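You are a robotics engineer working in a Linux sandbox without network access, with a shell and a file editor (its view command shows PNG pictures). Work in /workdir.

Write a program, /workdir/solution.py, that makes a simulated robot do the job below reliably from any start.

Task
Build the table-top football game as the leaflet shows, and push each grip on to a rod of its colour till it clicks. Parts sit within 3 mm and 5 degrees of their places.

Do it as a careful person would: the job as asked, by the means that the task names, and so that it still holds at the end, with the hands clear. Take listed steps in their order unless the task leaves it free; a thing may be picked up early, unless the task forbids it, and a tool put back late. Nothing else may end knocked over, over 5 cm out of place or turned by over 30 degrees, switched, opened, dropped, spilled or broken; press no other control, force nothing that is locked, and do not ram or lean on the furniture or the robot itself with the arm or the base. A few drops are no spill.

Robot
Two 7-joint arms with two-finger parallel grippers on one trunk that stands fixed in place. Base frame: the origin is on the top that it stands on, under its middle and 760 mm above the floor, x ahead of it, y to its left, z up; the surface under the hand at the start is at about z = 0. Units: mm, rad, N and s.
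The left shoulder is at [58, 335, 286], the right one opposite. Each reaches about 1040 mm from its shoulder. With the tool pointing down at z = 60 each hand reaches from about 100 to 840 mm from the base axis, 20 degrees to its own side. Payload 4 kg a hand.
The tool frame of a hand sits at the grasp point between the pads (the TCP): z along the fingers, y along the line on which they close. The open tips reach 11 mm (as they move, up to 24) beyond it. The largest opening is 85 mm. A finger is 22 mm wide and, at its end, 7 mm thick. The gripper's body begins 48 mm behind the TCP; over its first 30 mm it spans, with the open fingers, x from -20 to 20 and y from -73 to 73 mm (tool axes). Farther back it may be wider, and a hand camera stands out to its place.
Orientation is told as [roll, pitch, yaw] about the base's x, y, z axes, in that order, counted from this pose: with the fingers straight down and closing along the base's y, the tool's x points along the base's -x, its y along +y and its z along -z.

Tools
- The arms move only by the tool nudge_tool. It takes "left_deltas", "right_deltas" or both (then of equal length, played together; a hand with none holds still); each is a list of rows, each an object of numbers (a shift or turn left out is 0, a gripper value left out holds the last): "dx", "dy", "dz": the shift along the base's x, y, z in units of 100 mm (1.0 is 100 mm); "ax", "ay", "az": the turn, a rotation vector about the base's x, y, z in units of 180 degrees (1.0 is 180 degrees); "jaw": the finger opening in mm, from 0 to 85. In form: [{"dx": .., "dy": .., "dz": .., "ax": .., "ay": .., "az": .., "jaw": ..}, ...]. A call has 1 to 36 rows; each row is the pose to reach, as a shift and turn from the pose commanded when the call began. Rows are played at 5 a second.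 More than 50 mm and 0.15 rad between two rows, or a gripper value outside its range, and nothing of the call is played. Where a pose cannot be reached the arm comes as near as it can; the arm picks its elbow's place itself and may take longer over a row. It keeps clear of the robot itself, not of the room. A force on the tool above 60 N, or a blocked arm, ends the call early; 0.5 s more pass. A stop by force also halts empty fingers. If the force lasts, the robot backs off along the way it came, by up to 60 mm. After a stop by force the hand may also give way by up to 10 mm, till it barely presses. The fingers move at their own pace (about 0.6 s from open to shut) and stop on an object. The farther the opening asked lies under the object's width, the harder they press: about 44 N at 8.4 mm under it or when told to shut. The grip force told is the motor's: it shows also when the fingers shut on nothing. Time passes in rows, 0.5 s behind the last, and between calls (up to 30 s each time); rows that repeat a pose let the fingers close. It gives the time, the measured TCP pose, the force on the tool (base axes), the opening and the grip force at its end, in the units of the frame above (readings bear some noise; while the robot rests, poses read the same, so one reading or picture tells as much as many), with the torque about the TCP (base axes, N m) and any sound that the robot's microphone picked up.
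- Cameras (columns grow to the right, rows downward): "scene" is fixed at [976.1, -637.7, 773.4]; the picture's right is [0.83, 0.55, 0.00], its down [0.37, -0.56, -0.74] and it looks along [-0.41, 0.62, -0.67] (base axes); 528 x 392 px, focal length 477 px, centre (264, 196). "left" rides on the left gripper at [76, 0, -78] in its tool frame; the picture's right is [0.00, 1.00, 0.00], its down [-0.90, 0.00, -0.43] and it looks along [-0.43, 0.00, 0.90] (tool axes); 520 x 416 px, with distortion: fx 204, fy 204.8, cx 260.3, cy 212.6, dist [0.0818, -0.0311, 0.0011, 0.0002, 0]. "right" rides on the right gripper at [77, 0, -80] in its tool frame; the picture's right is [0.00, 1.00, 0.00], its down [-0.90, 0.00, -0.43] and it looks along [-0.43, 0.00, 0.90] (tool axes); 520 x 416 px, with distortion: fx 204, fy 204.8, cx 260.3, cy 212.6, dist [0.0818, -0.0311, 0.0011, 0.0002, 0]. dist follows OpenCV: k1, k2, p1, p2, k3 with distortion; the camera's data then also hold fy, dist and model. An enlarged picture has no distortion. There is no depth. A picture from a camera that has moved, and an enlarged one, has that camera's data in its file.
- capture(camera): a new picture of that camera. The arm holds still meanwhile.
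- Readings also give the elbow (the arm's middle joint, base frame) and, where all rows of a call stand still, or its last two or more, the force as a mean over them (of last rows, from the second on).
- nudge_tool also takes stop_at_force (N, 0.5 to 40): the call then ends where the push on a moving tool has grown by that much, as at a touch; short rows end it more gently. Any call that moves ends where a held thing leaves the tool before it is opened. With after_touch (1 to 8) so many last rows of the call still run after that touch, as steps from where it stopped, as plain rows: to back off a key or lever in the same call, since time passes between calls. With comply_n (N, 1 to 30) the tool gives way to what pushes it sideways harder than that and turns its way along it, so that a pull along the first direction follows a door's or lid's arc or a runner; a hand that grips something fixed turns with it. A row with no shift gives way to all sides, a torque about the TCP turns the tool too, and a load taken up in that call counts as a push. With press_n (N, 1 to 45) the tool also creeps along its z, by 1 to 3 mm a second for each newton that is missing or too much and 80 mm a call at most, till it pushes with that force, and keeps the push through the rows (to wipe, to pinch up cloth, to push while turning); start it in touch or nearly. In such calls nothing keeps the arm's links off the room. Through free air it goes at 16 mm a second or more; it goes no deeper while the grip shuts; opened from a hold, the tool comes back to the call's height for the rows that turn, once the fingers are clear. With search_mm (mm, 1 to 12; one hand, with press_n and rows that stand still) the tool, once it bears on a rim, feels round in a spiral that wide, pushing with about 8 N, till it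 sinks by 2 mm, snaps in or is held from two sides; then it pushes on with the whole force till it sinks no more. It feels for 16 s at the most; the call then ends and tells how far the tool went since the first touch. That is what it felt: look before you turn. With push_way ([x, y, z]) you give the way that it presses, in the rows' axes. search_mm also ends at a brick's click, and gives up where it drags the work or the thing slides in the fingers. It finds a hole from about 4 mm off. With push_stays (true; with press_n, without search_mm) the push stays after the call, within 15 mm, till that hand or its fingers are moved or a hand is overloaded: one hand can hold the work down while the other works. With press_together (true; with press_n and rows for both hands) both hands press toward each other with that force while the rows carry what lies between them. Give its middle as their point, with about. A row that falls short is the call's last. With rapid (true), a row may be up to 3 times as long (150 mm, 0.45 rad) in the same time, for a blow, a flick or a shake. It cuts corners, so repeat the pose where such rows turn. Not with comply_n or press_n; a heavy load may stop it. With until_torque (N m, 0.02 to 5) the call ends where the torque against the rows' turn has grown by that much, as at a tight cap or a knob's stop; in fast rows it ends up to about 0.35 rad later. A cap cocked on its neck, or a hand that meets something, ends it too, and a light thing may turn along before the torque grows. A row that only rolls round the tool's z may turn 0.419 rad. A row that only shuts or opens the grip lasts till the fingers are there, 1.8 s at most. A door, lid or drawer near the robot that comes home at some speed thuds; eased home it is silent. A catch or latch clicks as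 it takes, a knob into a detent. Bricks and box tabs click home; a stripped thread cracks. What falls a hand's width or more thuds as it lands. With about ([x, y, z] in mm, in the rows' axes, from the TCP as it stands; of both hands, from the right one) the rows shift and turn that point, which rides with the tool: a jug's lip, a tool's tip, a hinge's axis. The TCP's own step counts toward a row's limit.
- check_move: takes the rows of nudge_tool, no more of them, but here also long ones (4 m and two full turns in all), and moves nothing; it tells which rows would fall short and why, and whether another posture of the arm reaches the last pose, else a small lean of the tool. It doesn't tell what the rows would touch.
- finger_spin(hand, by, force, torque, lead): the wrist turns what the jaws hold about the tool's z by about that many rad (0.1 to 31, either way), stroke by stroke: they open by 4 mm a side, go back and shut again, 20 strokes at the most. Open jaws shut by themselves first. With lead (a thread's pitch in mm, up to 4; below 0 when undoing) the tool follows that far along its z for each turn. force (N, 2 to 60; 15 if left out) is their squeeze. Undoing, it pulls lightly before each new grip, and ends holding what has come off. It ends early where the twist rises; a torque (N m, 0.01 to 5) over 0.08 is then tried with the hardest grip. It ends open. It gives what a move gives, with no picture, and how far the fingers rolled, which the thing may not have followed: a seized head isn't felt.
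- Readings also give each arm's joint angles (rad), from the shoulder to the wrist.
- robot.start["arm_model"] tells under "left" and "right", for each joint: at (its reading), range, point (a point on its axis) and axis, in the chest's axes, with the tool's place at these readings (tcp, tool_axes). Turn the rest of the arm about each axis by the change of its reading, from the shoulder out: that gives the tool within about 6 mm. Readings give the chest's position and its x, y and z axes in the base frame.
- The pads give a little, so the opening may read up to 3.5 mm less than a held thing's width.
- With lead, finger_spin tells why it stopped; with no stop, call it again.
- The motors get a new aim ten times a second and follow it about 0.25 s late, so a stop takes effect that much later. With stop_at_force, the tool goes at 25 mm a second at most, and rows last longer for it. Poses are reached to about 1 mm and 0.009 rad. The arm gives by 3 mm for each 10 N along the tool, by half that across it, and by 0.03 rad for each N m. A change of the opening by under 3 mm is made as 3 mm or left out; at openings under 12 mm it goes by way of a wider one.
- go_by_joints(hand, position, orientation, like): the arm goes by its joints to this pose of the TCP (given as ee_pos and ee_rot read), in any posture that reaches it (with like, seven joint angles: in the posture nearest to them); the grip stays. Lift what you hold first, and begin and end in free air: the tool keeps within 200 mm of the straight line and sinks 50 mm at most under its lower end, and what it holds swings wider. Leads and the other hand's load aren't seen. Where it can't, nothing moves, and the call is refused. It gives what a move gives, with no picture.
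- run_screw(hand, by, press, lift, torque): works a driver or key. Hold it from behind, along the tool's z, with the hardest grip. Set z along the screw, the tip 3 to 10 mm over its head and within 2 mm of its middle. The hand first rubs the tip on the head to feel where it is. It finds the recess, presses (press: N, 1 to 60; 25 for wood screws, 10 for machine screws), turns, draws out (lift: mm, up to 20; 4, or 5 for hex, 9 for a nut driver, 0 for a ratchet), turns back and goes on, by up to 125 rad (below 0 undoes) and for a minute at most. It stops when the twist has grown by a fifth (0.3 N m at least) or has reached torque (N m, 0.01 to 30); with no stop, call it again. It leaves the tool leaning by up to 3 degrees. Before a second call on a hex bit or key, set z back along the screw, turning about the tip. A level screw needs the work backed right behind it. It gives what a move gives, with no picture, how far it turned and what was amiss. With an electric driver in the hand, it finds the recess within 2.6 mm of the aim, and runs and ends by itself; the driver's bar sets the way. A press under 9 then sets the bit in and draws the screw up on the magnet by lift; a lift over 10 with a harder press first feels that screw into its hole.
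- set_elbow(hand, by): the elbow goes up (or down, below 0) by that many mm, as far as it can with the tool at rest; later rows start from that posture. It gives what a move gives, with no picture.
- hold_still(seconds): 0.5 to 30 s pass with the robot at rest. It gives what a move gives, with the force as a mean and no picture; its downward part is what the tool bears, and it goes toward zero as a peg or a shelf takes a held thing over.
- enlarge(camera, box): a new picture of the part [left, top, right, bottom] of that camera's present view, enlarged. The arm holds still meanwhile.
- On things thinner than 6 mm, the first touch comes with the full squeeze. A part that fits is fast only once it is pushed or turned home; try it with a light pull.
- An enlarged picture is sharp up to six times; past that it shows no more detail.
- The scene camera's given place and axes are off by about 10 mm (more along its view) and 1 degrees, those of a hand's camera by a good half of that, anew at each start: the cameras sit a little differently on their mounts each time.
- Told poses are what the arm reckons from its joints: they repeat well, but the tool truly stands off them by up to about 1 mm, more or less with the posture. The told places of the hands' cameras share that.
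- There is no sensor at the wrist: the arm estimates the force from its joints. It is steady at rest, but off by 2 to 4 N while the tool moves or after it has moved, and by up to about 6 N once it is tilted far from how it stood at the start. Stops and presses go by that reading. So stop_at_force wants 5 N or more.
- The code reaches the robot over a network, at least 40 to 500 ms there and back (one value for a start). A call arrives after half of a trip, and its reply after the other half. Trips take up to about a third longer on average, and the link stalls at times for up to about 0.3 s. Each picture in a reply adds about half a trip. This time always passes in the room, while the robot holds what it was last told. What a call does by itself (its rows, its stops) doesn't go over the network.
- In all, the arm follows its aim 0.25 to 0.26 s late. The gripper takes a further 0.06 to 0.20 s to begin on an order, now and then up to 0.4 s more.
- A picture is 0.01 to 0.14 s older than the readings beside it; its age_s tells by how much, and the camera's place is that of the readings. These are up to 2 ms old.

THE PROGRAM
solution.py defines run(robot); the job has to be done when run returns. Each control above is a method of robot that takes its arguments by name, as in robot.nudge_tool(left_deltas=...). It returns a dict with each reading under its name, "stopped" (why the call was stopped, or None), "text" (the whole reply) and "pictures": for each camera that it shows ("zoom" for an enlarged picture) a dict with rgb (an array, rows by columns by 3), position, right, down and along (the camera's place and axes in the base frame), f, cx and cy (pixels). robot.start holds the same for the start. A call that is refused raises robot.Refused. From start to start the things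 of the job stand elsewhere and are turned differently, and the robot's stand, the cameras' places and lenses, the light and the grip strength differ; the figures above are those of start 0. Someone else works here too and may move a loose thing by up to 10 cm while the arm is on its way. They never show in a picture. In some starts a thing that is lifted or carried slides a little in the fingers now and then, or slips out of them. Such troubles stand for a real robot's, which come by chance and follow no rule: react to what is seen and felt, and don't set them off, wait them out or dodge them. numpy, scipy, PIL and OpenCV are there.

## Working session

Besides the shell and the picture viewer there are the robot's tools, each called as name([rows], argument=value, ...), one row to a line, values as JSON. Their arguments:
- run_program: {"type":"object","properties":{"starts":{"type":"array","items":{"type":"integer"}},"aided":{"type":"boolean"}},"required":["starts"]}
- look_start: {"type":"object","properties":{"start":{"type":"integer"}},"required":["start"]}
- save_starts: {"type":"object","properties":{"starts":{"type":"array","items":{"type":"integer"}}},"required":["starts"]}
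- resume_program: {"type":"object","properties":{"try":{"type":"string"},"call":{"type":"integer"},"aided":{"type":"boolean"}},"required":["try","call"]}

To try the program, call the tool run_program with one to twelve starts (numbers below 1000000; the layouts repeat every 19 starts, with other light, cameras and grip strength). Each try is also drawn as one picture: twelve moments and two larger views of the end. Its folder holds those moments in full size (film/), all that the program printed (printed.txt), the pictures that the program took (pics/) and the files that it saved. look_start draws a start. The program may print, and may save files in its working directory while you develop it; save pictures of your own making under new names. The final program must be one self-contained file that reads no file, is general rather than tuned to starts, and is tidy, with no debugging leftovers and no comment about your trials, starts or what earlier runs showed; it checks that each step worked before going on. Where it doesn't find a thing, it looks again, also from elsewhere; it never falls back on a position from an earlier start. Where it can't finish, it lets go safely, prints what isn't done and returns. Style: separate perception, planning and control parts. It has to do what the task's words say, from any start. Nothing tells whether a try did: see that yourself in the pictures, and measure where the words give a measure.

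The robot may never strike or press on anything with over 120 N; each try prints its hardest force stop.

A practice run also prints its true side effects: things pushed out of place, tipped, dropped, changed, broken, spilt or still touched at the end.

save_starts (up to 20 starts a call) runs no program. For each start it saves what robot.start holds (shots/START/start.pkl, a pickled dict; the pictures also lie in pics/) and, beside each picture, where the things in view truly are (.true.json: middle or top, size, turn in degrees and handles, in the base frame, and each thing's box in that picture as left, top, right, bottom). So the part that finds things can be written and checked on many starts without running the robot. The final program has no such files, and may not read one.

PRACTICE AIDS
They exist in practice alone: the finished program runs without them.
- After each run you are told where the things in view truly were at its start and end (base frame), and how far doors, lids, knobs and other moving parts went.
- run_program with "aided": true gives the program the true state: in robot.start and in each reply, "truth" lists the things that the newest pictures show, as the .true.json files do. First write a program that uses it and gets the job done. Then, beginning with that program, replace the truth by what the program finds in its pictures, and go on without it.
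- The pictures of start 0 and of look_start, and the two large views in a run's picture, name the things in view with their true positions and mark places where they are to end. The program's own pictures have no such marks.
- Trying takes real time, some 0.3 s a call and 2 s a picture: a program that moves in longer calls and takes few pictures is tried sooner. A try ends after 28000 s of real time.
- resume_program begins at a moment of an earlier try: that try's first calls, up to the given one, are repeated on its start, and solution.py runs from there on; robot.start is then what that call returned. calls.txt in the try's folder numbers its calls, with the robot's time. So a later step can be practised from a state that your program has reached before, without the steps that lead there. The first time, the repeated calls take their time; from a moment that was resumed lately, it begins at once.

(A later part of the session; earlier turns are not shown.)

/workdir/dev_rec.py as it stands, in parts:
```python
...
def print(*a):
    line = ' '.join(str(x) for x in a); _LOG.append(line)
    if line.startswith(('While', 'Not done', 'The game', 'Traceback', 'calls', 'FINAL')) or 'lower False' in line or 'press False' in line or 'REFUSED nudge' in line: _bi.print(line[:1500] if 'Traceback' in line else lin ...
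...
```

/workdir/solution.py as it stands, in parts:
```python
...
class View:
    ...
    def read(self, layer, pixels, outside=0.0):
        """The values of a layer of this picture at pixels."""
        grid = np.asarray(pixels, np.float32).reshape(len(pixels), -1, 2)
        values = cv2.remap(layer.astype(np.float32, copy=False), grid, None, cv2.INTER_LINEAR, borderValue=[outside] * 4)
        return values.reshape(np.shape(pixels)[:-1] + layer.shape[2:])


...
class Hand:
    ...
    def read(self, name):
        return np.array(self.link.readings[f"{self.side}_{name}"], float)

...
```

run_program(starts=[415,412,403,408])

```text
start 415: the program ran to its end; ended at 1092 s after 491 calls; force stops 0; side effects: none; picture: runs/040_start415/film.png
truly, at the start (base frame, mm): football game case middle [625.0, 25.0, 41.0], turned 90.0 degrees; red defence rod middle [607.0, -320.0, 34.0], turned 84.0 degrees; blue attack rod middle [596.0, -229.0, 34.0], turned -96.0 degrees; red attack rod middle [602.0, -365.0, 34.0], turned 84.0 degrees; blue defence rod middle [591.0, -273.0, 34.0], turned -96.0 degrees; goal middle [447.0, 314.0, 21.0], turned 111.0 degrees; side rail middle [633.0, 251.0, 6.0], turned -177.0 degrees; red end bar middle [779.0, 30.0, 6.0], turned 81.0 degrees; goal middle [453.0, 431.0, 21.0], turned 118.0 degrees; side rail middle [670.0, 297.0, 6.0], turned -180.0 degrees; blue end bar middle [705.0, 398.0, 6.0], turned 146.0 degrees; red grip middle [759.0, -109.0, 8.0], turned 89.0 degrees; blue grip middle [502.0, -62.0, 8.0], turned -103.0 degrees; red grip middle [756.0, -222.0, 8.0], turned 77.0 degrees; blue grip middle [488.0, -117.0, 8.0], turned -94.0 degrees; football game leaflet middle [335.0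, 29.0, 133.0], turned 92.0 degrees
truly, at the end (base frame, mm): football game case middle [625.0, 26.0, 41.0], turned 90.0 degrees; red defence rod middle [636.0, -64.0, 40.0], turned 90.0 degrees; blue attack rod middle [615.0, -4.0, 40.0], turned -90.0 degrees; red attack rod middle [635.0, 55.0, 40.0], turned 90.0 degrees; blue defence rod middle [615.0, 117.0, 40.0], turned -90.0 degrees; goal middle [625.0, -127.0, 33.0], turned -90.0 degrees; side rail middle [706.0, 26.0, 60.0], turned 90.0 degrees; red end bar middle [625.0, -117.0, 72.0], turned 180.0 degrees; goal middle [626.0, 179.0, 33.0], turned 90.0 degrees; side rail middle [546.0, 26.0, 60.0], turned 90.0 degrees; blue end bar middle [625.0, 169.0, 72.0], turned 180.0 degrees; red grip middle [753.0, -64.0, 49.0], turned 90.0 degrees; blue grip middle [498.0, 117.0, 49.0], turned -90.0 degrees; red grip middle [752.0, 55.0, 49.0], turned 90.0 degrees; blue grip middle [498.0, -4.0, 49.0], turned -90.0 degrees
The game is built.

start 412: the program ran to its end; ended at 1395 s after 595 calls; force stops 0; side effects: none; picture: runs/040_start412/film.png
truly, at the start (base frame, mm): football game case middle [461.0, -305.0, 41.0], turned -42.0 degrees; red defence rod middle [200.0, -530.0, 34.0], turned 54.0 degrees; blue attack rod middle [238.0, -446.0, 34.0], turned -126.0 degrees; red attack rod middle [173.0, -566.0, 34.0], turned 54.0 degrees; blue defence rod middle [211.0, -482.0, 34.0], turned -126.0 degrees; goal middle [607.0, 33.0, 21.0], turned 66.0 degrees; side rail middle [622.0, -123.0, 6.0], turned 135.0 degrees; red end bar middle [756.0, -113.0, 6.0], turned 132.0 degrees; goal middle [555.0, 103.0, 21.0], turned 42.0 degrees; side rail middle [658.0,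 -100.0, 6.0], turned 133.0 degrees; blue end bar middle [802.0, -71.0, 6.0], turned 142.0 degrees; red grip middle [381.0, -479.0, 8.0], turned 39.0 degrees; blue grip middle [304.0, -348.0, 8.0], turned -135.0 degrees; red grip middle [445.0, -463.0, 8.0], turned 37.0 degrees; rod holder middle [206.0, -506.0, 23.0], turned 54.0 degrees
truly, at the end (base frame, mm): football game case middle [461.0, -304.0, 41.0], turned -42.0 degrees; red defence rod middle [387.0, -253.0, 40.0], turned -42.0 degrees; blue attack rod middle [446.0, -276.0, 40.0], turned 138.0 degrees; red attack rod middle [476.0, -332.0, 40.0], turned -42.0 degrees; blue defence rod middle [536.0, -356.0, 40.0], turned 138.0 degrees; goal middle [347.0, -203.0, 33.0], turned 138.0 degrees; side rail middle [408.0, -364.0, 60.0], turned 139.0 degrees; red end bar middle [355.0, -210.0, 72.0], turned 48.0 degrees; goal middle [575.0, -406.0, 33.0], turned -42.0 degrees; side rail middle [515.0, -244.0, 60.0], turned 138.0 degrees; blue end bar middle [568.0, -399.0, 72.0], turned 48.0 degrees; red grip middle [398.0, -420.0, 49.0], turned -42.0 degrees; blue grip middle [524.0, -189.0, 49.0], turned 138.0 degrees; red grip middle [309.0, -340.0, 49.0], turned -42.0 degrees; blue grip middle [614.0, -269.0, 49.0], turned 138.0 degrees
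While fitting the goal: the fingers did not get hold of the goal.
The game is built.

start 403: the program ran to its end; ended at 1139 s after 535 calls; force stops 0; side effects: none; picture: runs/040_start403/film.png
truly, at the start (base frame, mm): football game case middle [495.0, -389.0, 41.0], turned 45.0 degrees; red defence rod middle [186.0, -572.0, 34.0], turned 51.0 degrees; blue attack rod middle [228.0, -489.0, 34.0], turned -129.0 degrees; red attack rod middle [158.0, -607.0, 34.0], turned 51.0 degrees; blue defence rod middle [199.0, -524.0, 34.0], turned -129.0 degrees; goal middle [584.0, -3.0, 21.0], turned 45.0 degrees; side rail middle [693.0, -258.0, 6.0], turned 132.0 degrees; red end bar middle [776.0, -200.0, 6.0], turned 126.0 degrees; goal middle [652.0, 30.0, 21.0], turned 52.0 degrees; side rail middle [689.0, -194.0, 6.0], turned 135.0 degrees; blue end bar middle [828.0, -151.0, 6.0], turned 140.0 degrees; red grip middle [597.0, -528.0, 8.0], turned 37.0 degrees; blue grip middle [270.0, -436.0, 8.0], turned -135.0 degrees; red grip middle [535.0, -572.0, 8.0], turned 25.0 degrees; blue grip middle [396.0, -311.0, 8.0], turned -102.0 degrees; football game leaflet middle [308.0, -169.0, 133.0], turned 44.0 degrees
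truly, at the end (base frame, mm): football game case middle [495.0, -389.0, 41.0], turned 45.0 degrees; red defence rod middle [438.0, -459.0, 40.0], turned 45.0 degrees; blue attack rod middle [466.0, -403.0, 40.0], turned -135.0 degrees; red attack rod middle [524.0, -376.0, 40.0], turned 44.0 degrees; blue defence rod middle [552.0, -319.0, 40.0], turned -136.0 degrees; goal middle [386.0, -496.0, 33.0], turned -135.0 degrees; side rail middle [552.0, -446.0, 60.0], turned 44.0 degrees; red end bar middle [394.0, -489.0, 72.0], turned 135.0 degrees; goal middle [604.0, -282.0, 33.0], turned 45.0 degrees; side rail middle [438.0, -332.0, 60.0], turned 45.0 degrees; blue end bar middle [597.0, -289.0, 72.0], turned 135.0 degrees; red grip middle [605.0, -459.0, 49.0], turned 44.0 degrees; blue grip middle [384.0, -320.0, 49.0], turned -135.0 degrees; red grip middle [520.0, -543.0, 49.0], turned 45.0 degrees; blue grip middle [471.0, -236.0, 49.0], turned -136.0 degrees; rod holder middle [194.0, -547.0, 23.0], turned 51.0 degrees
The game is built.

start 408: the program ran to its end; ended at 1120 s after 545 calls; force stops 0; side effects: none; picture: runs/040_start408/film.png
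truly, at the start (base frame, mm): football game case middle [475.0, 25.0, 41.0], turned 90.0 degrees; red defence rod middle [423.0, -317.0, 34.0], turned 89.0 degrees; blue attack rod middle [404.0, -227.0, 34.0], turned -91.0 degrees; red attack rod middle [422.0, -362.0, 34.0], turned 89.0 degrees; blue defence rod middle [403.0, -272.0, 34.0], turned -91.0 degrees; goal middle [270.0, 366.0, 21.0], turned 94.0 degrees; side rail middle [519.0, 252.0, 6.0], turned 180.0 degrees; red end bar middle [546.0, 366.0, 6.0], turned 179.0 degrees; goal middle [318.0, 425.0, 21.0], turned 93.0 degrees; side rail middle [430.0, 311.0, 6.0], turned -178.0 degrees; blue end bar middle [564.0, 420.0, 6.0], turned -168.0 degrees; red grip middle [620.0, -112.0, 8.0], turned 104.0 degrees; blue grip middle [340.0, -158.0, 8.0], turned -74.0 degrees; red grip middle [604.0, -187.0, 8.0], turned 110.0 degrees; blue grip middle [346.0, -99.0, 8.0], turned -89.0 degrees; rod holder middle [413.0, -295.0, 23.0], turned 89.0 degrees
truly, at the end (base frame, mm): football game case middle [475.0, 25.0, 41.0], turned 90.0 degrees; red defence rod middle [485.0, -65.0, 40.0], turned 90.0 degrees; blue attack rod middle [464.0, -4.0, 40.0], turned -90.0 degrees; red attack rod middle [485.0, 55.0, 40.0], turned 90.0 degrees; blue defence rod middle [464.0, 115.0, 40.0], turned -90.0 degrees; goal middle [474.0, 179.0, 33.0], turned 90.0 degrees; side rail middle [555.0, 25.0, 60.0], turned 90.0 degrees; red end bar middle [476.0, -118.0, 72.0], turned -180.0 degrees; goal middle [475.0, -128.0, 33.0], turned -90.0 degrees; side rail middle [395.0, 25.0, 60.0], turned 90.0 degrees; blue end bar middle [475.0, 168.0, 72.0], turned -180.0 degrees; red grip middle [602.0, 55.0, 49.0], turned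 90.0 degrees; blue grip middle [347.0, -4.0, 49.0], turned -90.0 degrees; red grip middle [602.0, -64.0, 49.0], turned 90.0 degrees; blue grip middle [347.0, 116.0, 49.0], turned -90.0 degrees
While fitting the red end bar: the fingers did not get hold of the red end bar.
The game is built.
```

run_program(starts=[411,414,404,406,400,410,402,405])

```text
start 411: the program ran to its end; ended at 952 s after 480 calls; force stops 0; side effects: none; picture: runs/041_start411/film.png
truly, at the start (base frame, mm): football game case middle [495.0, -318.0, 41.0], turned 45.0 degrees; red defence rod middle [258.0, -591.0, 34.0], turned 35.0 degrees; blue attack rod middle [320.0, -522.0, 34.0], turned -145.0 degrees; red attack rod middle [221.0, -616.0, 34.0], turned 35.0 degrees; blue defence rod middle [283.0, -548.0, 34.0], turned -145.0 degrees; goal middle [596.0, 67.0, 21.0], turned 47.0 degrees; side rail middle [644.0, -177.0, 6.0], turned 133.0 degrees; red end bar middle [796.0, -136.0, 6.0], turned 130.0 degrees; goal middle [717.0, 60.0, 21.0], turned 35.0 degrees; side rail middle [628.0, -51.0, 6.0], turned 132.0 degrees; blue end bar middle [842.0, -65.0, 6.0], turned 141.0 degrees; red grip middle [524.0, -470.0, 8.0], turned 32.0 degrees; blue grip middle [278.0, -362.0, 8.0], turned -133.0 degrees; red grip middle [478.0, -511.0, 8.0], turned 52.0 degrees; blue grip middle [330.0, -290.0, 8.0], turned -165.0 degrees; football game leaflet middle [307.0, -91.0, 133.0], turned 47.0 degrees
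truly, at the end (base frame, mm): football game case middle [495.0, -318.0, 41.0], turned 45.0 degrees; red defence rod middle [438.0, -389.0, 40.0], turned 45.0 degrees; blue attack rod middle [467.0, -332.0, 40.0], turned -135.0 degrees; red attack rod middle [523.0, -305.0, 40.0], turned 45.0 degrees; blue defence rod middle [551.0, -247.0, 40.0], turned -135.0 degrees; goal middle [387.0, -426.0, 33.0], turned -135.0 degrees; side rail middle [439.0, -261.0, 60.0], turned 45.0 degrees; red end bar middle [395.0, -419.0, 72.0], turned -45.0 degrees; goal middle [603.0, -210.0, 33.0], turned 45.0 degrees; side rail middle [552.0, -374.0, 60.0], turned 45.0 degrees; blue end bar middle [597.0, -217.0, 72.0], turned 135.0 degrees; red grip middle [606.0, -387.0, 49.0], turned 45.0 degrees; blue grip middle [384.0, -249.0, 49.0], turned -135.0 degrees; red grip middle [521.0, -472.0, 49.0], turned 45.0 degrees; blue grip middle [468.0, -165.0, 49.0], turned -135.0 degrees; rod holder middle [271.0, -569.0, 23.0], turned 35.0 degrees
The game is built.

start 414: the program ran to its end; ended at 951 s after 465 calls; force stops 0; side effects: none; picture: runs/041_start414/film.png
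truly, at the start (base frame, mm): football game case middle [495.0, -389.0, 41.0], turned 45.0 degrees; red defence rod middle [176.0, -573.0, 34.0], turned 31.0 degrees; blue attack rod middle [243.0, -509.0, 34.0], turned -149.0 degrees; red attack rod middle [137.0, -596.0, 34.0], turned 31.0 degrees; blue defence rod middle [204.0, -533.0, 34.0], turned -149.0 degrees; goal middle [669.0, -117.0, 21.0], turned 42.0 degrees; side rail middle [666.0, -212.0, 6.0], turned 127.0 degrees; red end bar middle [796.0, -233.0, 6.0], turned 128.0 degrees; goal middle [738.0, -84.0, 21.0], turned 50.0 degrees; side rail middle [628.0, -457.0, 6.0], turned -145.0 degrees; blue end bar middle [858.0, -166.0, 6.0], turned 134.0 degrees; red grip middle [500.0, -599.0, 8.0], turned 33.0 degrees; blue grip middle [332.0, -363.0, 8.0], turned -133.0 degrees; red grip middle [425.0, -663.0, 8.0], turned 47.0 degrees; blue grip middle [308.0, -403.0, 8.0], turned -141.0 degrees; football game leaflet middle [300.0, -163.0, 133.0], turned 45.0 degrees
truly, at the end (base frame, mm): football game case middle [495.0, -389.0, 41.0], turned 45.0 degrees; red defence rod middle [438.0, -461.0, 40.0], turned 45.0 degrees; blue attack rod middle [466.0, -404.0, 40.0], turned -135.0 degrees; red attack rod middle [523.0, -375.0, 40.0], turned 45.0 degrees; blue defence rod middle [552.0, -319.0, 40.0], turned -135.0 degrees; goal middle [387.0, -497.0, 33.0], turned -135.0 degrees; side rail middle [551.0, -446.0, 60.0], turned 45.0 degrees; red end bar middle [394.0, -491.0, 72.0], turned -45.0 degrees; goal middle [603.0, -281.0, 33.0], turned 45.0 degrees; side rail middle [438.0, -333.0, 60.0], turned 45.0 degrees; blue end bar middle [596.0, -288.0, 72.0], turned 135.0 degrees; red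 grip middle [606.0, -457.0, 49.0], turned 45.0 degrees; blue grip middle [469.0, -236.0, 49.0], turned -135.0 degrees; red grip middle [521.0, -543.0, 49.0], turned 45.0 degrees; blue grip middle [383.0, -321.0, 49.0], turned -135.0 degrees; rod holder middle [190.0, -553.0, 23.0], turned 31.0 degrees
The game is built.

start 404: the program ran to its end; ended at 1708 s after 797 calls; force stops 0; side effects: none; picture: runs/041_start404/film.png
truly, at the start (base frame, mm): football game case middle [524.0, 11.0, 41.0], turned 178.0 degrees; red defence rod middle [489.0, -331.0, 34.0], turned 74.0 degrees; blue attack rod middle [494.0, -239.0, 34.0], turned -106.0 degrees; red attack rod middle [476.0, -375.0, 34.0], turned 74.0 degrees; blue defence rod middle [482.0, -283.0, 34.0], turned -106.0 degrees; goal middle [454.0, 360.0, 21.0], turned 111.0 degrees; side rail middle [549.0, 220.0, 6.0], turned -164.0 degrees; red end bar middle [617.0, 359.0, 6.0], turned 173.0 degrees; goal middle [320.0, 397.0, 21.0], turned 87.0 degrees; side rail middle [525.0, 305.0, 6.0], turned -179.0 degrees; blue end bar middle [606.0, 421.0, 6.0], turned 174.0 degrees; red grip middle [635.0, -121.0, 8.0], turned 109.0 degrees; blue grip middle [409.0, -158.0, 8.0], turned -102.0 degrees; red grip middle [672.0, -200.0, 8.0], turned 125.0 degrees; blue grip middle [429.0, -106.0, 8.0], turned -87.0 degrees; football game leaflet middle [227.0, 35.0, 133.0], turned 91.0 degrees
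truly, at the end (base frame, mm): football game case middle [524.0, 11.0, 41.0], turned 178.0 degrees; red defence rod middle [614.0, 18.0, 40.0], turned 178.0 degrees; blue attack rod middle [554.0, 0.0, 40.0], turned -2.0 degrees; red attack rod middle [494.0, 23.0, 40.0], turned 178.0 degrees; blue defence rod middle [434.0, 5.0, 40.0], turned -2.0 degrees; goal middle [677.0, 6.0, 33.0], turned -2.0 degrees; side rail middle [527.0, 91.0, 60.0], turned 178.0 degrees; red end bar middle [667.0, 7.0, 72.0], turned 88.0 degrees; goal middle [371.0, 16.0, 33.0], turned 178.0 degrees; side rail middle [521.0, -69.0, 60.0], turned 178.0 degrees; blue end bar middle [381.0, 17.0, 72.0], turned 88.0 degrees; red grip middle [499.0, 140.0, 49.0], turned 178.0 degrees; blue grip middle [550.0, -117.0, 49.0], turned -2.0 degrees; red grip middle [618.0, 135.0, 49.0], turned 178.0 degrees; blue grip middle [430.0, -112.0, 49.0], turned -2.0 degrees
While fitting the side rail: the part has slipped out of the left hand.
While fitting the blue end bar: the part has slipped out of the left hand.
While fitting the blue end bar: the part has slipped out of the left hand.
The game is built.

start 406: the program ran to its end; ended at 963 s after 476 calls; force stops 0; side effects: none; picture: runs/041_start406/film.png
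truly, at the start (base frame, mm): football game case middle [625.0, 25.0, 41.0], turned 90.0 degrees; red defence rod middle [666.0, -333.0, 34.0], turned 83.0 degrees; blue attack rod middle [656.0, -242.0, 34.0], turned -97.0 degrees; red attack rod middle [660.0, -378.0, 34.0], turned 83.0 degrees; blue defence rod middle [651.0, -286.0, 34.0], turned -97.0 degrees; goal middle [495.0, 352.0, 21.0], turned 89.0 degrees; side rail middle [599.0, 252.0, 6.0], turned 178.0 degrees; red end bar middle [702.0, 343.0, 6.0], turned -179.0 degrees; goal middle [479.0, 433.0, 21.0], turned 120.0 degrees; side rail middle [638.0, 302.0, 6.0], turned -177.0 degrees; blue end bar middle [728.0, 425.0, 6.0], turned 158.0 degrees; red grip middle [770.0, -92.0, 8.0], turned 120.0 degrees; blue grip middle [380.0, -131.0, 8.0], turned -67.0 degrees; red grip middle [791.0, -163.0, 8.0], turned 52.0 degrees; blue grip middle [474.0, -62.0, 8.0], turned -87.0 degrees; football game leaflet middle [330.0, 118.0, 133.0], turned 91.0 degrees
truly, at the end (base frame, mm): football game case middle [625.0, 25.0, 41.0], turned 90.0 degrees; red defence rod middle [635.0, -65.0, 40.0], turned 90.0 degrees; blue attack rod middle [615.0, -4.0, 40.0], turned -90.0 degrees; red attack rod middle [636.0, 55.0, 40.0], turned 90.0 degrees; blue defence rod middle [615.0, 116.0, 40.0], turned -90.0 degrees; goal middle [625.0, 179.0, 33.0], turned 90.0 degrees; side rail middle [705.0, 25.0, 60.0], turned -90.0 degrees; red end bar middle [625.0, -118.0, 72.0], turned -180.0 degrees; goal middle [625.0, -128.0, 33.0], turned -90.0 degrees; side rail middle [545.0, 25.0, 60.0], turned -90.0 degrees; blue end bar middle [625.0, 168.0, 72.0], turned 180.0 degrees; red grip middle [752.0, -65.0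, 49.0], turned 90.0 degrees; blue grip middle [498.0, -5.0, 49.0], turned -90.0 degrees; red grip middle [753.0, 55.0, 49.0], turned 90.0 degrees; blue grip middle [498.0, 115.0, 49.0], turned -90.0 degrees
The game is built.

start 400: the program ran to its end; ended at 901 s after 462 calls; force stops 0; side effects: none; picture: runs/041_start400/film.png
truly, at the start (base frame, mm): football game case middle [475.0, 25.0, 41.0], turned 90.0 degrees; red defence rod middle [468.0, -305.0, 34.0], turned 91.0 degrees; blue attack rod middle [446.0, -215.0, 34.0], turned -89.0 degrees; red attack rod middle [468.0, -350.0, 34.0], turned 91.0 degrees; blue defence rod middle [447.0, -260.0, 34.0], turned -89.0 degrees; goal middle [369.0, 360.0, 21.0], turned 93.0 degrees; side rail middle [460.0, 253.0, 6.0], turned -177.0 degrees; red end bar middle [634.0, 90.0, 6.0], turned -107.0 degrees; goal middle [259.0, 367.0, 21.0], turned 66.0 degrees; side rail middle [508.0, 304.0, 6.0], turned -177.0 degrees; blue end bar middle [568.0, 365.0, 6.0], turned -168.0 degrees; red grip middle [644.0, -64.0, 8.0], turned 98.0 degrees; blue grip middle [344.0, -80.0, 8.0], turned -77.0 degrees; red grip middle [647.0, -198.0, 8.0], turned 117.0 degrees; blue grip middle [338.0, -119.0, 8.0], turned -87.0 degrees; rod holder middle [457.0, -282.0, 23.0], turned 91.0 degrees
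truly, at the end (base frame, mm): football game case middle [475.0, 26.0, 41.0], turned 90.0 degrees; red defence rod middle [486.0, -64.0, 40.0], turned 90.0 degrees; blue attack rod middle [464.0, -4.0, 40.0], turned -90.0 degrees; red attack rod middle [486.0, 56.0, 40.0], turned 90.0 degrees; blue defence rod middle [465.0, 116.0, 40.0], turned -90.0 degrees; goal middle [475.0, -127.0, 33.0], turned -90.0 degrees; side rail middle [395.0, 26.0, 60.0], turned 90.0 degrees; red end bar middle [475.0, -117.0, 72.0], turned -180.0 degrees; goal middle [475.0, 179.0, 33.0], turned 90.0 degrees; side rail middle [555.0, 25.0, 60.0], turned 90.0 degrees; blue end bar middle [475.0, 169.0, 72.0], turned 180.0 degrees; red grip middle [603.0, -65.0, 49.0], turned 90.0 degrees; blue grip middle [348.0, 116.0, 49.0], turned -90.0 degrees; red grip middle [603.0, 56.0, 49.0], turned 90.0 degrees; blue grip middle [347.0, -3.0, 49.0], turned -90.0 degrees
The game is built.

start 410: the program ran to its end; ended at 1080 s after 510 calls; force stops 0; side effects: none; picture: runs/041_start410/film.png
truly, at the start (base frame, mm): football game case middle [575.0, 25.0, 41.0], turned 90.0 degrees; red defence rod middle [680.0, -333.0, 34.0], turned 91.0 degrees; blue attack rod middle [659.0, -244.0, 34.0], turned -89.0 degrees; red attack rod middle [681.0, -378.0, 34.0], turned 91.0 degrees; blue defence rod middle [660.0, -289.0, 34.0], turned -89.0 degrees; goal middle [494.0, 372.0, 21.0], turned 90.0 degrees; side rail middle [550.0, 230.0, 6.0], turned -179.0 degrees; red end bar middle [645.0, 366.0, 6.0], turned 178.0 degrees; goal middle [510.0, 438.0, 21.0], turned 110.0 degrees; side rail middle [564.0, 311.0, 6.0], turned -175.0 degrees; blue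 end bar middle [660.0, 440.0, 6.0], turned -172.0 degrees; red grip middle [717.0, -90.0, 8.0], turned 97.0 degrees; blue grip middle [411.0, -85.0, 8.0], turned -96.0 degrees; red grip middle [740.0, -143.0, 8.0], turned 80.0 degrees; blue grip middle [427.0, -120.0, 8.0], turned -90.0 degrees; football game leaflet middle [274.0, 32.0, 133.0], turned 90.0 degrees
truly, at the end (base frame, mm): football game case middle [575.0, 25.0, 41.0], turned 90.0 degrees; red defence rod middle [586.0, -65.0, 40.0], turned 90.0 degrees; blue attack rod middle [565.0, -6.0, 40.0], turned -90.0 degrees; red attack rod middle [585.0, 54.0, 40.0], turned 90.0 degrees; blue defence rod middle [565.0, 115.0, 40.0], turned -90.0 degrees; goal middle [575.0, -128.0, 33.0], turned -90.0 degrees; side rail middle [495.0, 24.0, 60.0], turned 90.0 degrees; red end bar middle [575.0, -118.0, 72.0], turned 180.0 degrees; goal middle [575.0, 178.0, 33.0], turned 90.0 degrees; side rail middle [655.0, 24.0, 60.0], turned -90.0 degrees; blue end bar middle [575.0, 168.0, 72.0], turned 180.0 degrees; red grip middle [703.0, -65.0, 49.0], turned 90.0 degrees; blue grip middle [448.0, 114.0, 49.0], turned -90.0 degrees; red grip middle [702.0, 54.0, 49.0], turned 90.0 degrees; blue grip middle [448.0, -5.0, 49.0], turned -90.0 degrees
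While fitting the red end bar: the part has slipped out of the left hand.
The game is built.

start 402: the program ran to its end; ended at 960 s after 466 calls; force stops 0; side effects: none; picture: runs/041_start402/film.png
truly, at the start (base frame, mm): football game case middle [475.0, -25.0, 41.0], turned 90.0 degrees; red defence rod middle [504.0, -353.0, 34.0], turned 96.0 degrees; blue attack rod middle [475.0, -266.0, 34.0], turned -84.0 degrees; red attack rod middle [508.0, -398.0, 34.0], turned 96.0 degrees; blue defence rod middle [479.0, -310.0, 34.0], turned -84.0 degrees; goal middle [348.0, 327.0, 21.0], turned 87.0 degrees; side rail middle [503.0, 186.0, 6.0], turned -178.0 degrees; red end bar middle [547.0, 320.0, 6.0], turned 176.0 degrees; goal middle [338.0, 405.0, 21.0], turned 86.0 degrees; side rail middle [389.0, 270.0, 6.0], turned -178.0 degrees; blue end bar middle [565.0, 399.0, 6.0], turned -174.0 degrees; red grip middle [596.0, -77.0, 8.0], turned 60.0 degrees; blue grip middle [324.0, -133.0, 8.0], turned -69.0 degrees; red grip middle [645.0, -239.0, 8.0], turned 54.0 degrees; blue grip middle [327.0, -170.0, 8.0], turned -90.0 degrees; rod holder middle [492.0, -332.0, 23.0], turned 96.0 degrees
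truly, at the end (base frame, mm): football game case middle [475.0, -25.0, 41.0], turned 90.0 degrees; red defence rod middle [485.0, -115.0, 40.0], turned 90.0 degrees; blue attack rod middle [465.0, -55.0, 40.0], turned -90.0 degrees; red attack rod middle [485.0, 6.0, 40.0], turned 90.0 degrees; blue defence rod middle [465.0, 66.0, 40.0], turned -90.0 degrees; goal middle [476.0, 128.0, 33.0], turned 90.0 degrees; side rail middle [395.0, -25.0, 60.0], turned 90.0 degrees; red end bar middle [475.0, -167.0, 72.0], turned 180.0 degrees; goal middle [475.0, -177.0, 33.0], turned -90.0 degrees; side rail middle [555.0, -25.0, 60.0], turned 90.0 degrees; blue end bar middle [476.0, 119.0, 72.0], turned -180.0 degrees; red grip middle [602.0, 6.0, 49.0], turned 90.0 degrees; blue grip middle [348.0, 66.0, 49.0], turned -90.0 degrees; red grip middle [602.0, -115.0, 49.0], turned 90.0 degrees; blue grip middle [348.0, -55.0, 49.0], turned -90.0 degrees
The game is built.

start 405: the program ran to its end; ended at 1010 s after 479 calls; force stops 0; side effects: none; picture: runs/041_start405/film.png
truly, at the start (base frame, mm): football game case middle [575.0, 25.0, 41.0], turned 90.0 degrees; red defence rod middle [475.0, -333.0, 34.0], turned 85.0 degrees; blue attack rod middle [463.0, -241.0, 34.0], turned -95.0 degrees; red attack rod middle [471.0, -378.0, 34.0], turned 85.0 degrees; blue defence rod middle [459.0, -286.0, 34.0], turned -95.0 degrees; goal middle [484.0, 351.0, 21.0], turned 106.0 degrees; side rail middle [747.0, 113.0, 6.0], turned -98.0 degrees; red end bar middle [675.0, 379.0, 6.0], turned 179.0 degrees; goal middle [376.0, 362.0, 21.0], turned 106.0 degrees; side rail middle [484.0, 286.0, 6.0], turned 177.0 degrees; blue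 end bar middle [664.0, 445.0, 6.0], turned 170.0 degrees; red grip middle [733.0, -92.0, 8.0], turned 61.0 degrees; blue grip middle [421.0, -43.0, 8.0], turned -63.0 degrees; red grip middle [706.0, -203.0, 8.0], turned 60.0 degrees; blue grip middle [425.0, -101.0, 8.0], turned -64.0 degrees; football game leaflet middle [271.0, 25.0, 133.0], turned 90.0 degrees
truly, at the end (base frame, mm): football game case middle [575.0, 25.0, 41.0], turned 90.0 degrees; red defence rod middle [585.0, -65.0, 40.0], turned 90.0 degrees; blue attack rod middle [564.0, -4.0, 40.0], turned -90.0 degrees; red attack rod middle [586.0, 55.0, 40.0], turned 90.0 degrees; blue defence rod middle [564.0, 115.0, 40.0], turned -90.0 degrees; goal middle [575.0, -128.0, 33.0], turned -90.0 degrees; side rail middle [495.0, 25.0, 60.0], turned -90.0 degrees; red end bar middle [574.0, -118.0, 72.0], turned 180.0 degrees; goal middle [576.0, 178.0, 33.0], turned 90.0 degrees; side rail middle [655.0, 25.0, 60.0], turned -90.0 degrees; blue end bar middle [575.0, 168.0, 72.0], turned -180.0 degrees; red grip middle [702.0, -66.0, 49.0], turned 90.0 degrees; blue grip middle [448.0, 116.0, 49.0], turned -90.0 degrees; red grip middle [703.0, 54.0, 49.0], turned 90.0 degrees; blue grip middle [447.0, -4.0, 49.0], turned -90.0 degrees
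The game is built.
```

```bash
cd /workdir && cmp solution.py bak/solution_clean2.py && wc -l solution.py && python3 -c "import ast;ast.parse(open('solution.py').read());print('ok')" && grep -nE "open\(|pickle|truth|imwrite|\.save\(" solution.py | head; ls runs | tail -14
```

```text
2471 solution.py
ok
039_start307
039_start51
040_start403
040_start408
040_start412
040_start415
041_start400
041_start402
041_start404
041_start405
041_start406
041_start410
041_start411
041_start414
```

View /workdir/runs/041_start404/film.png

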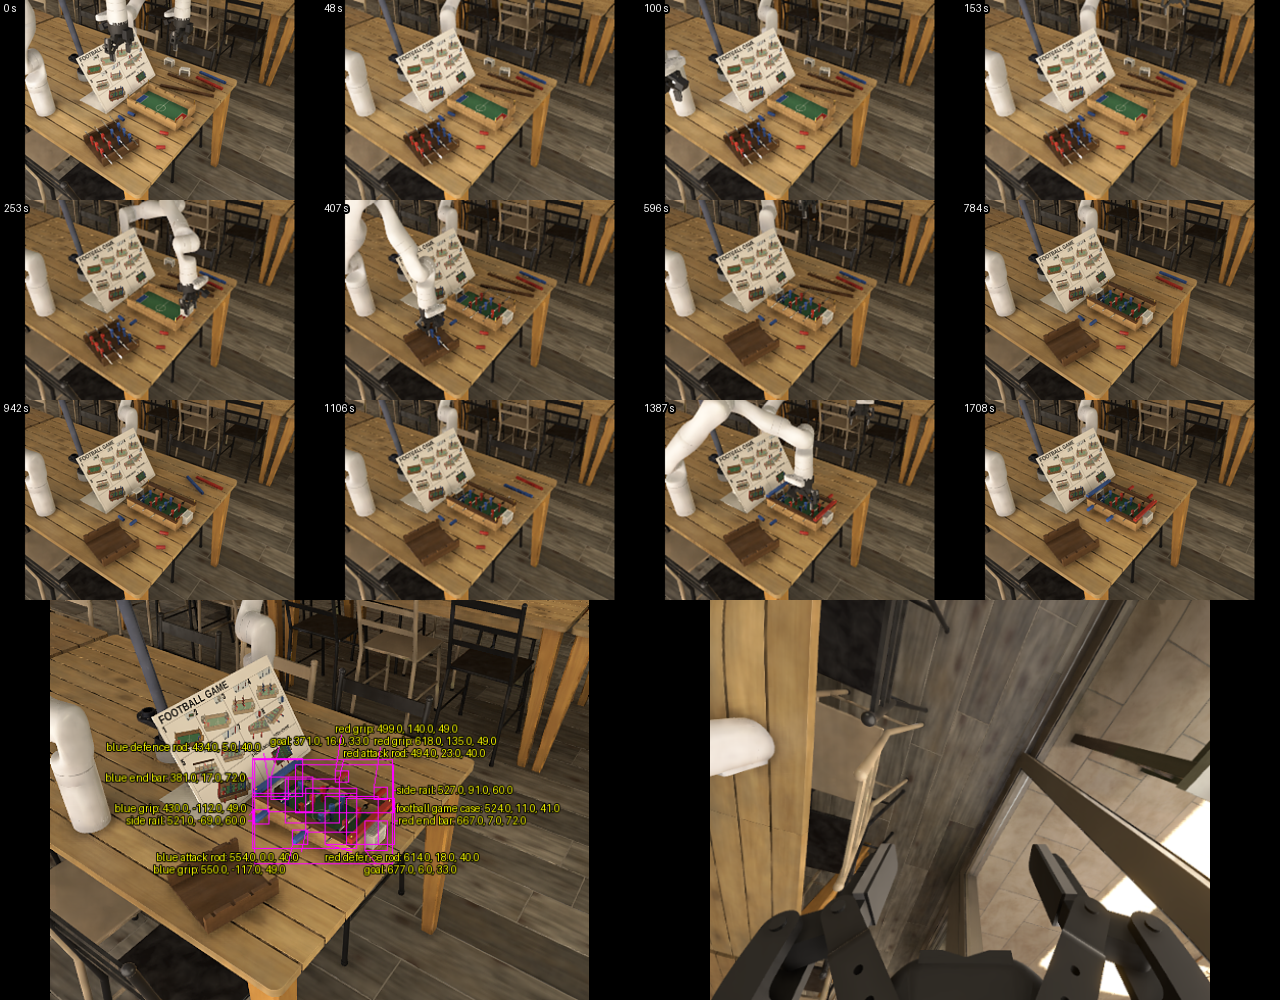

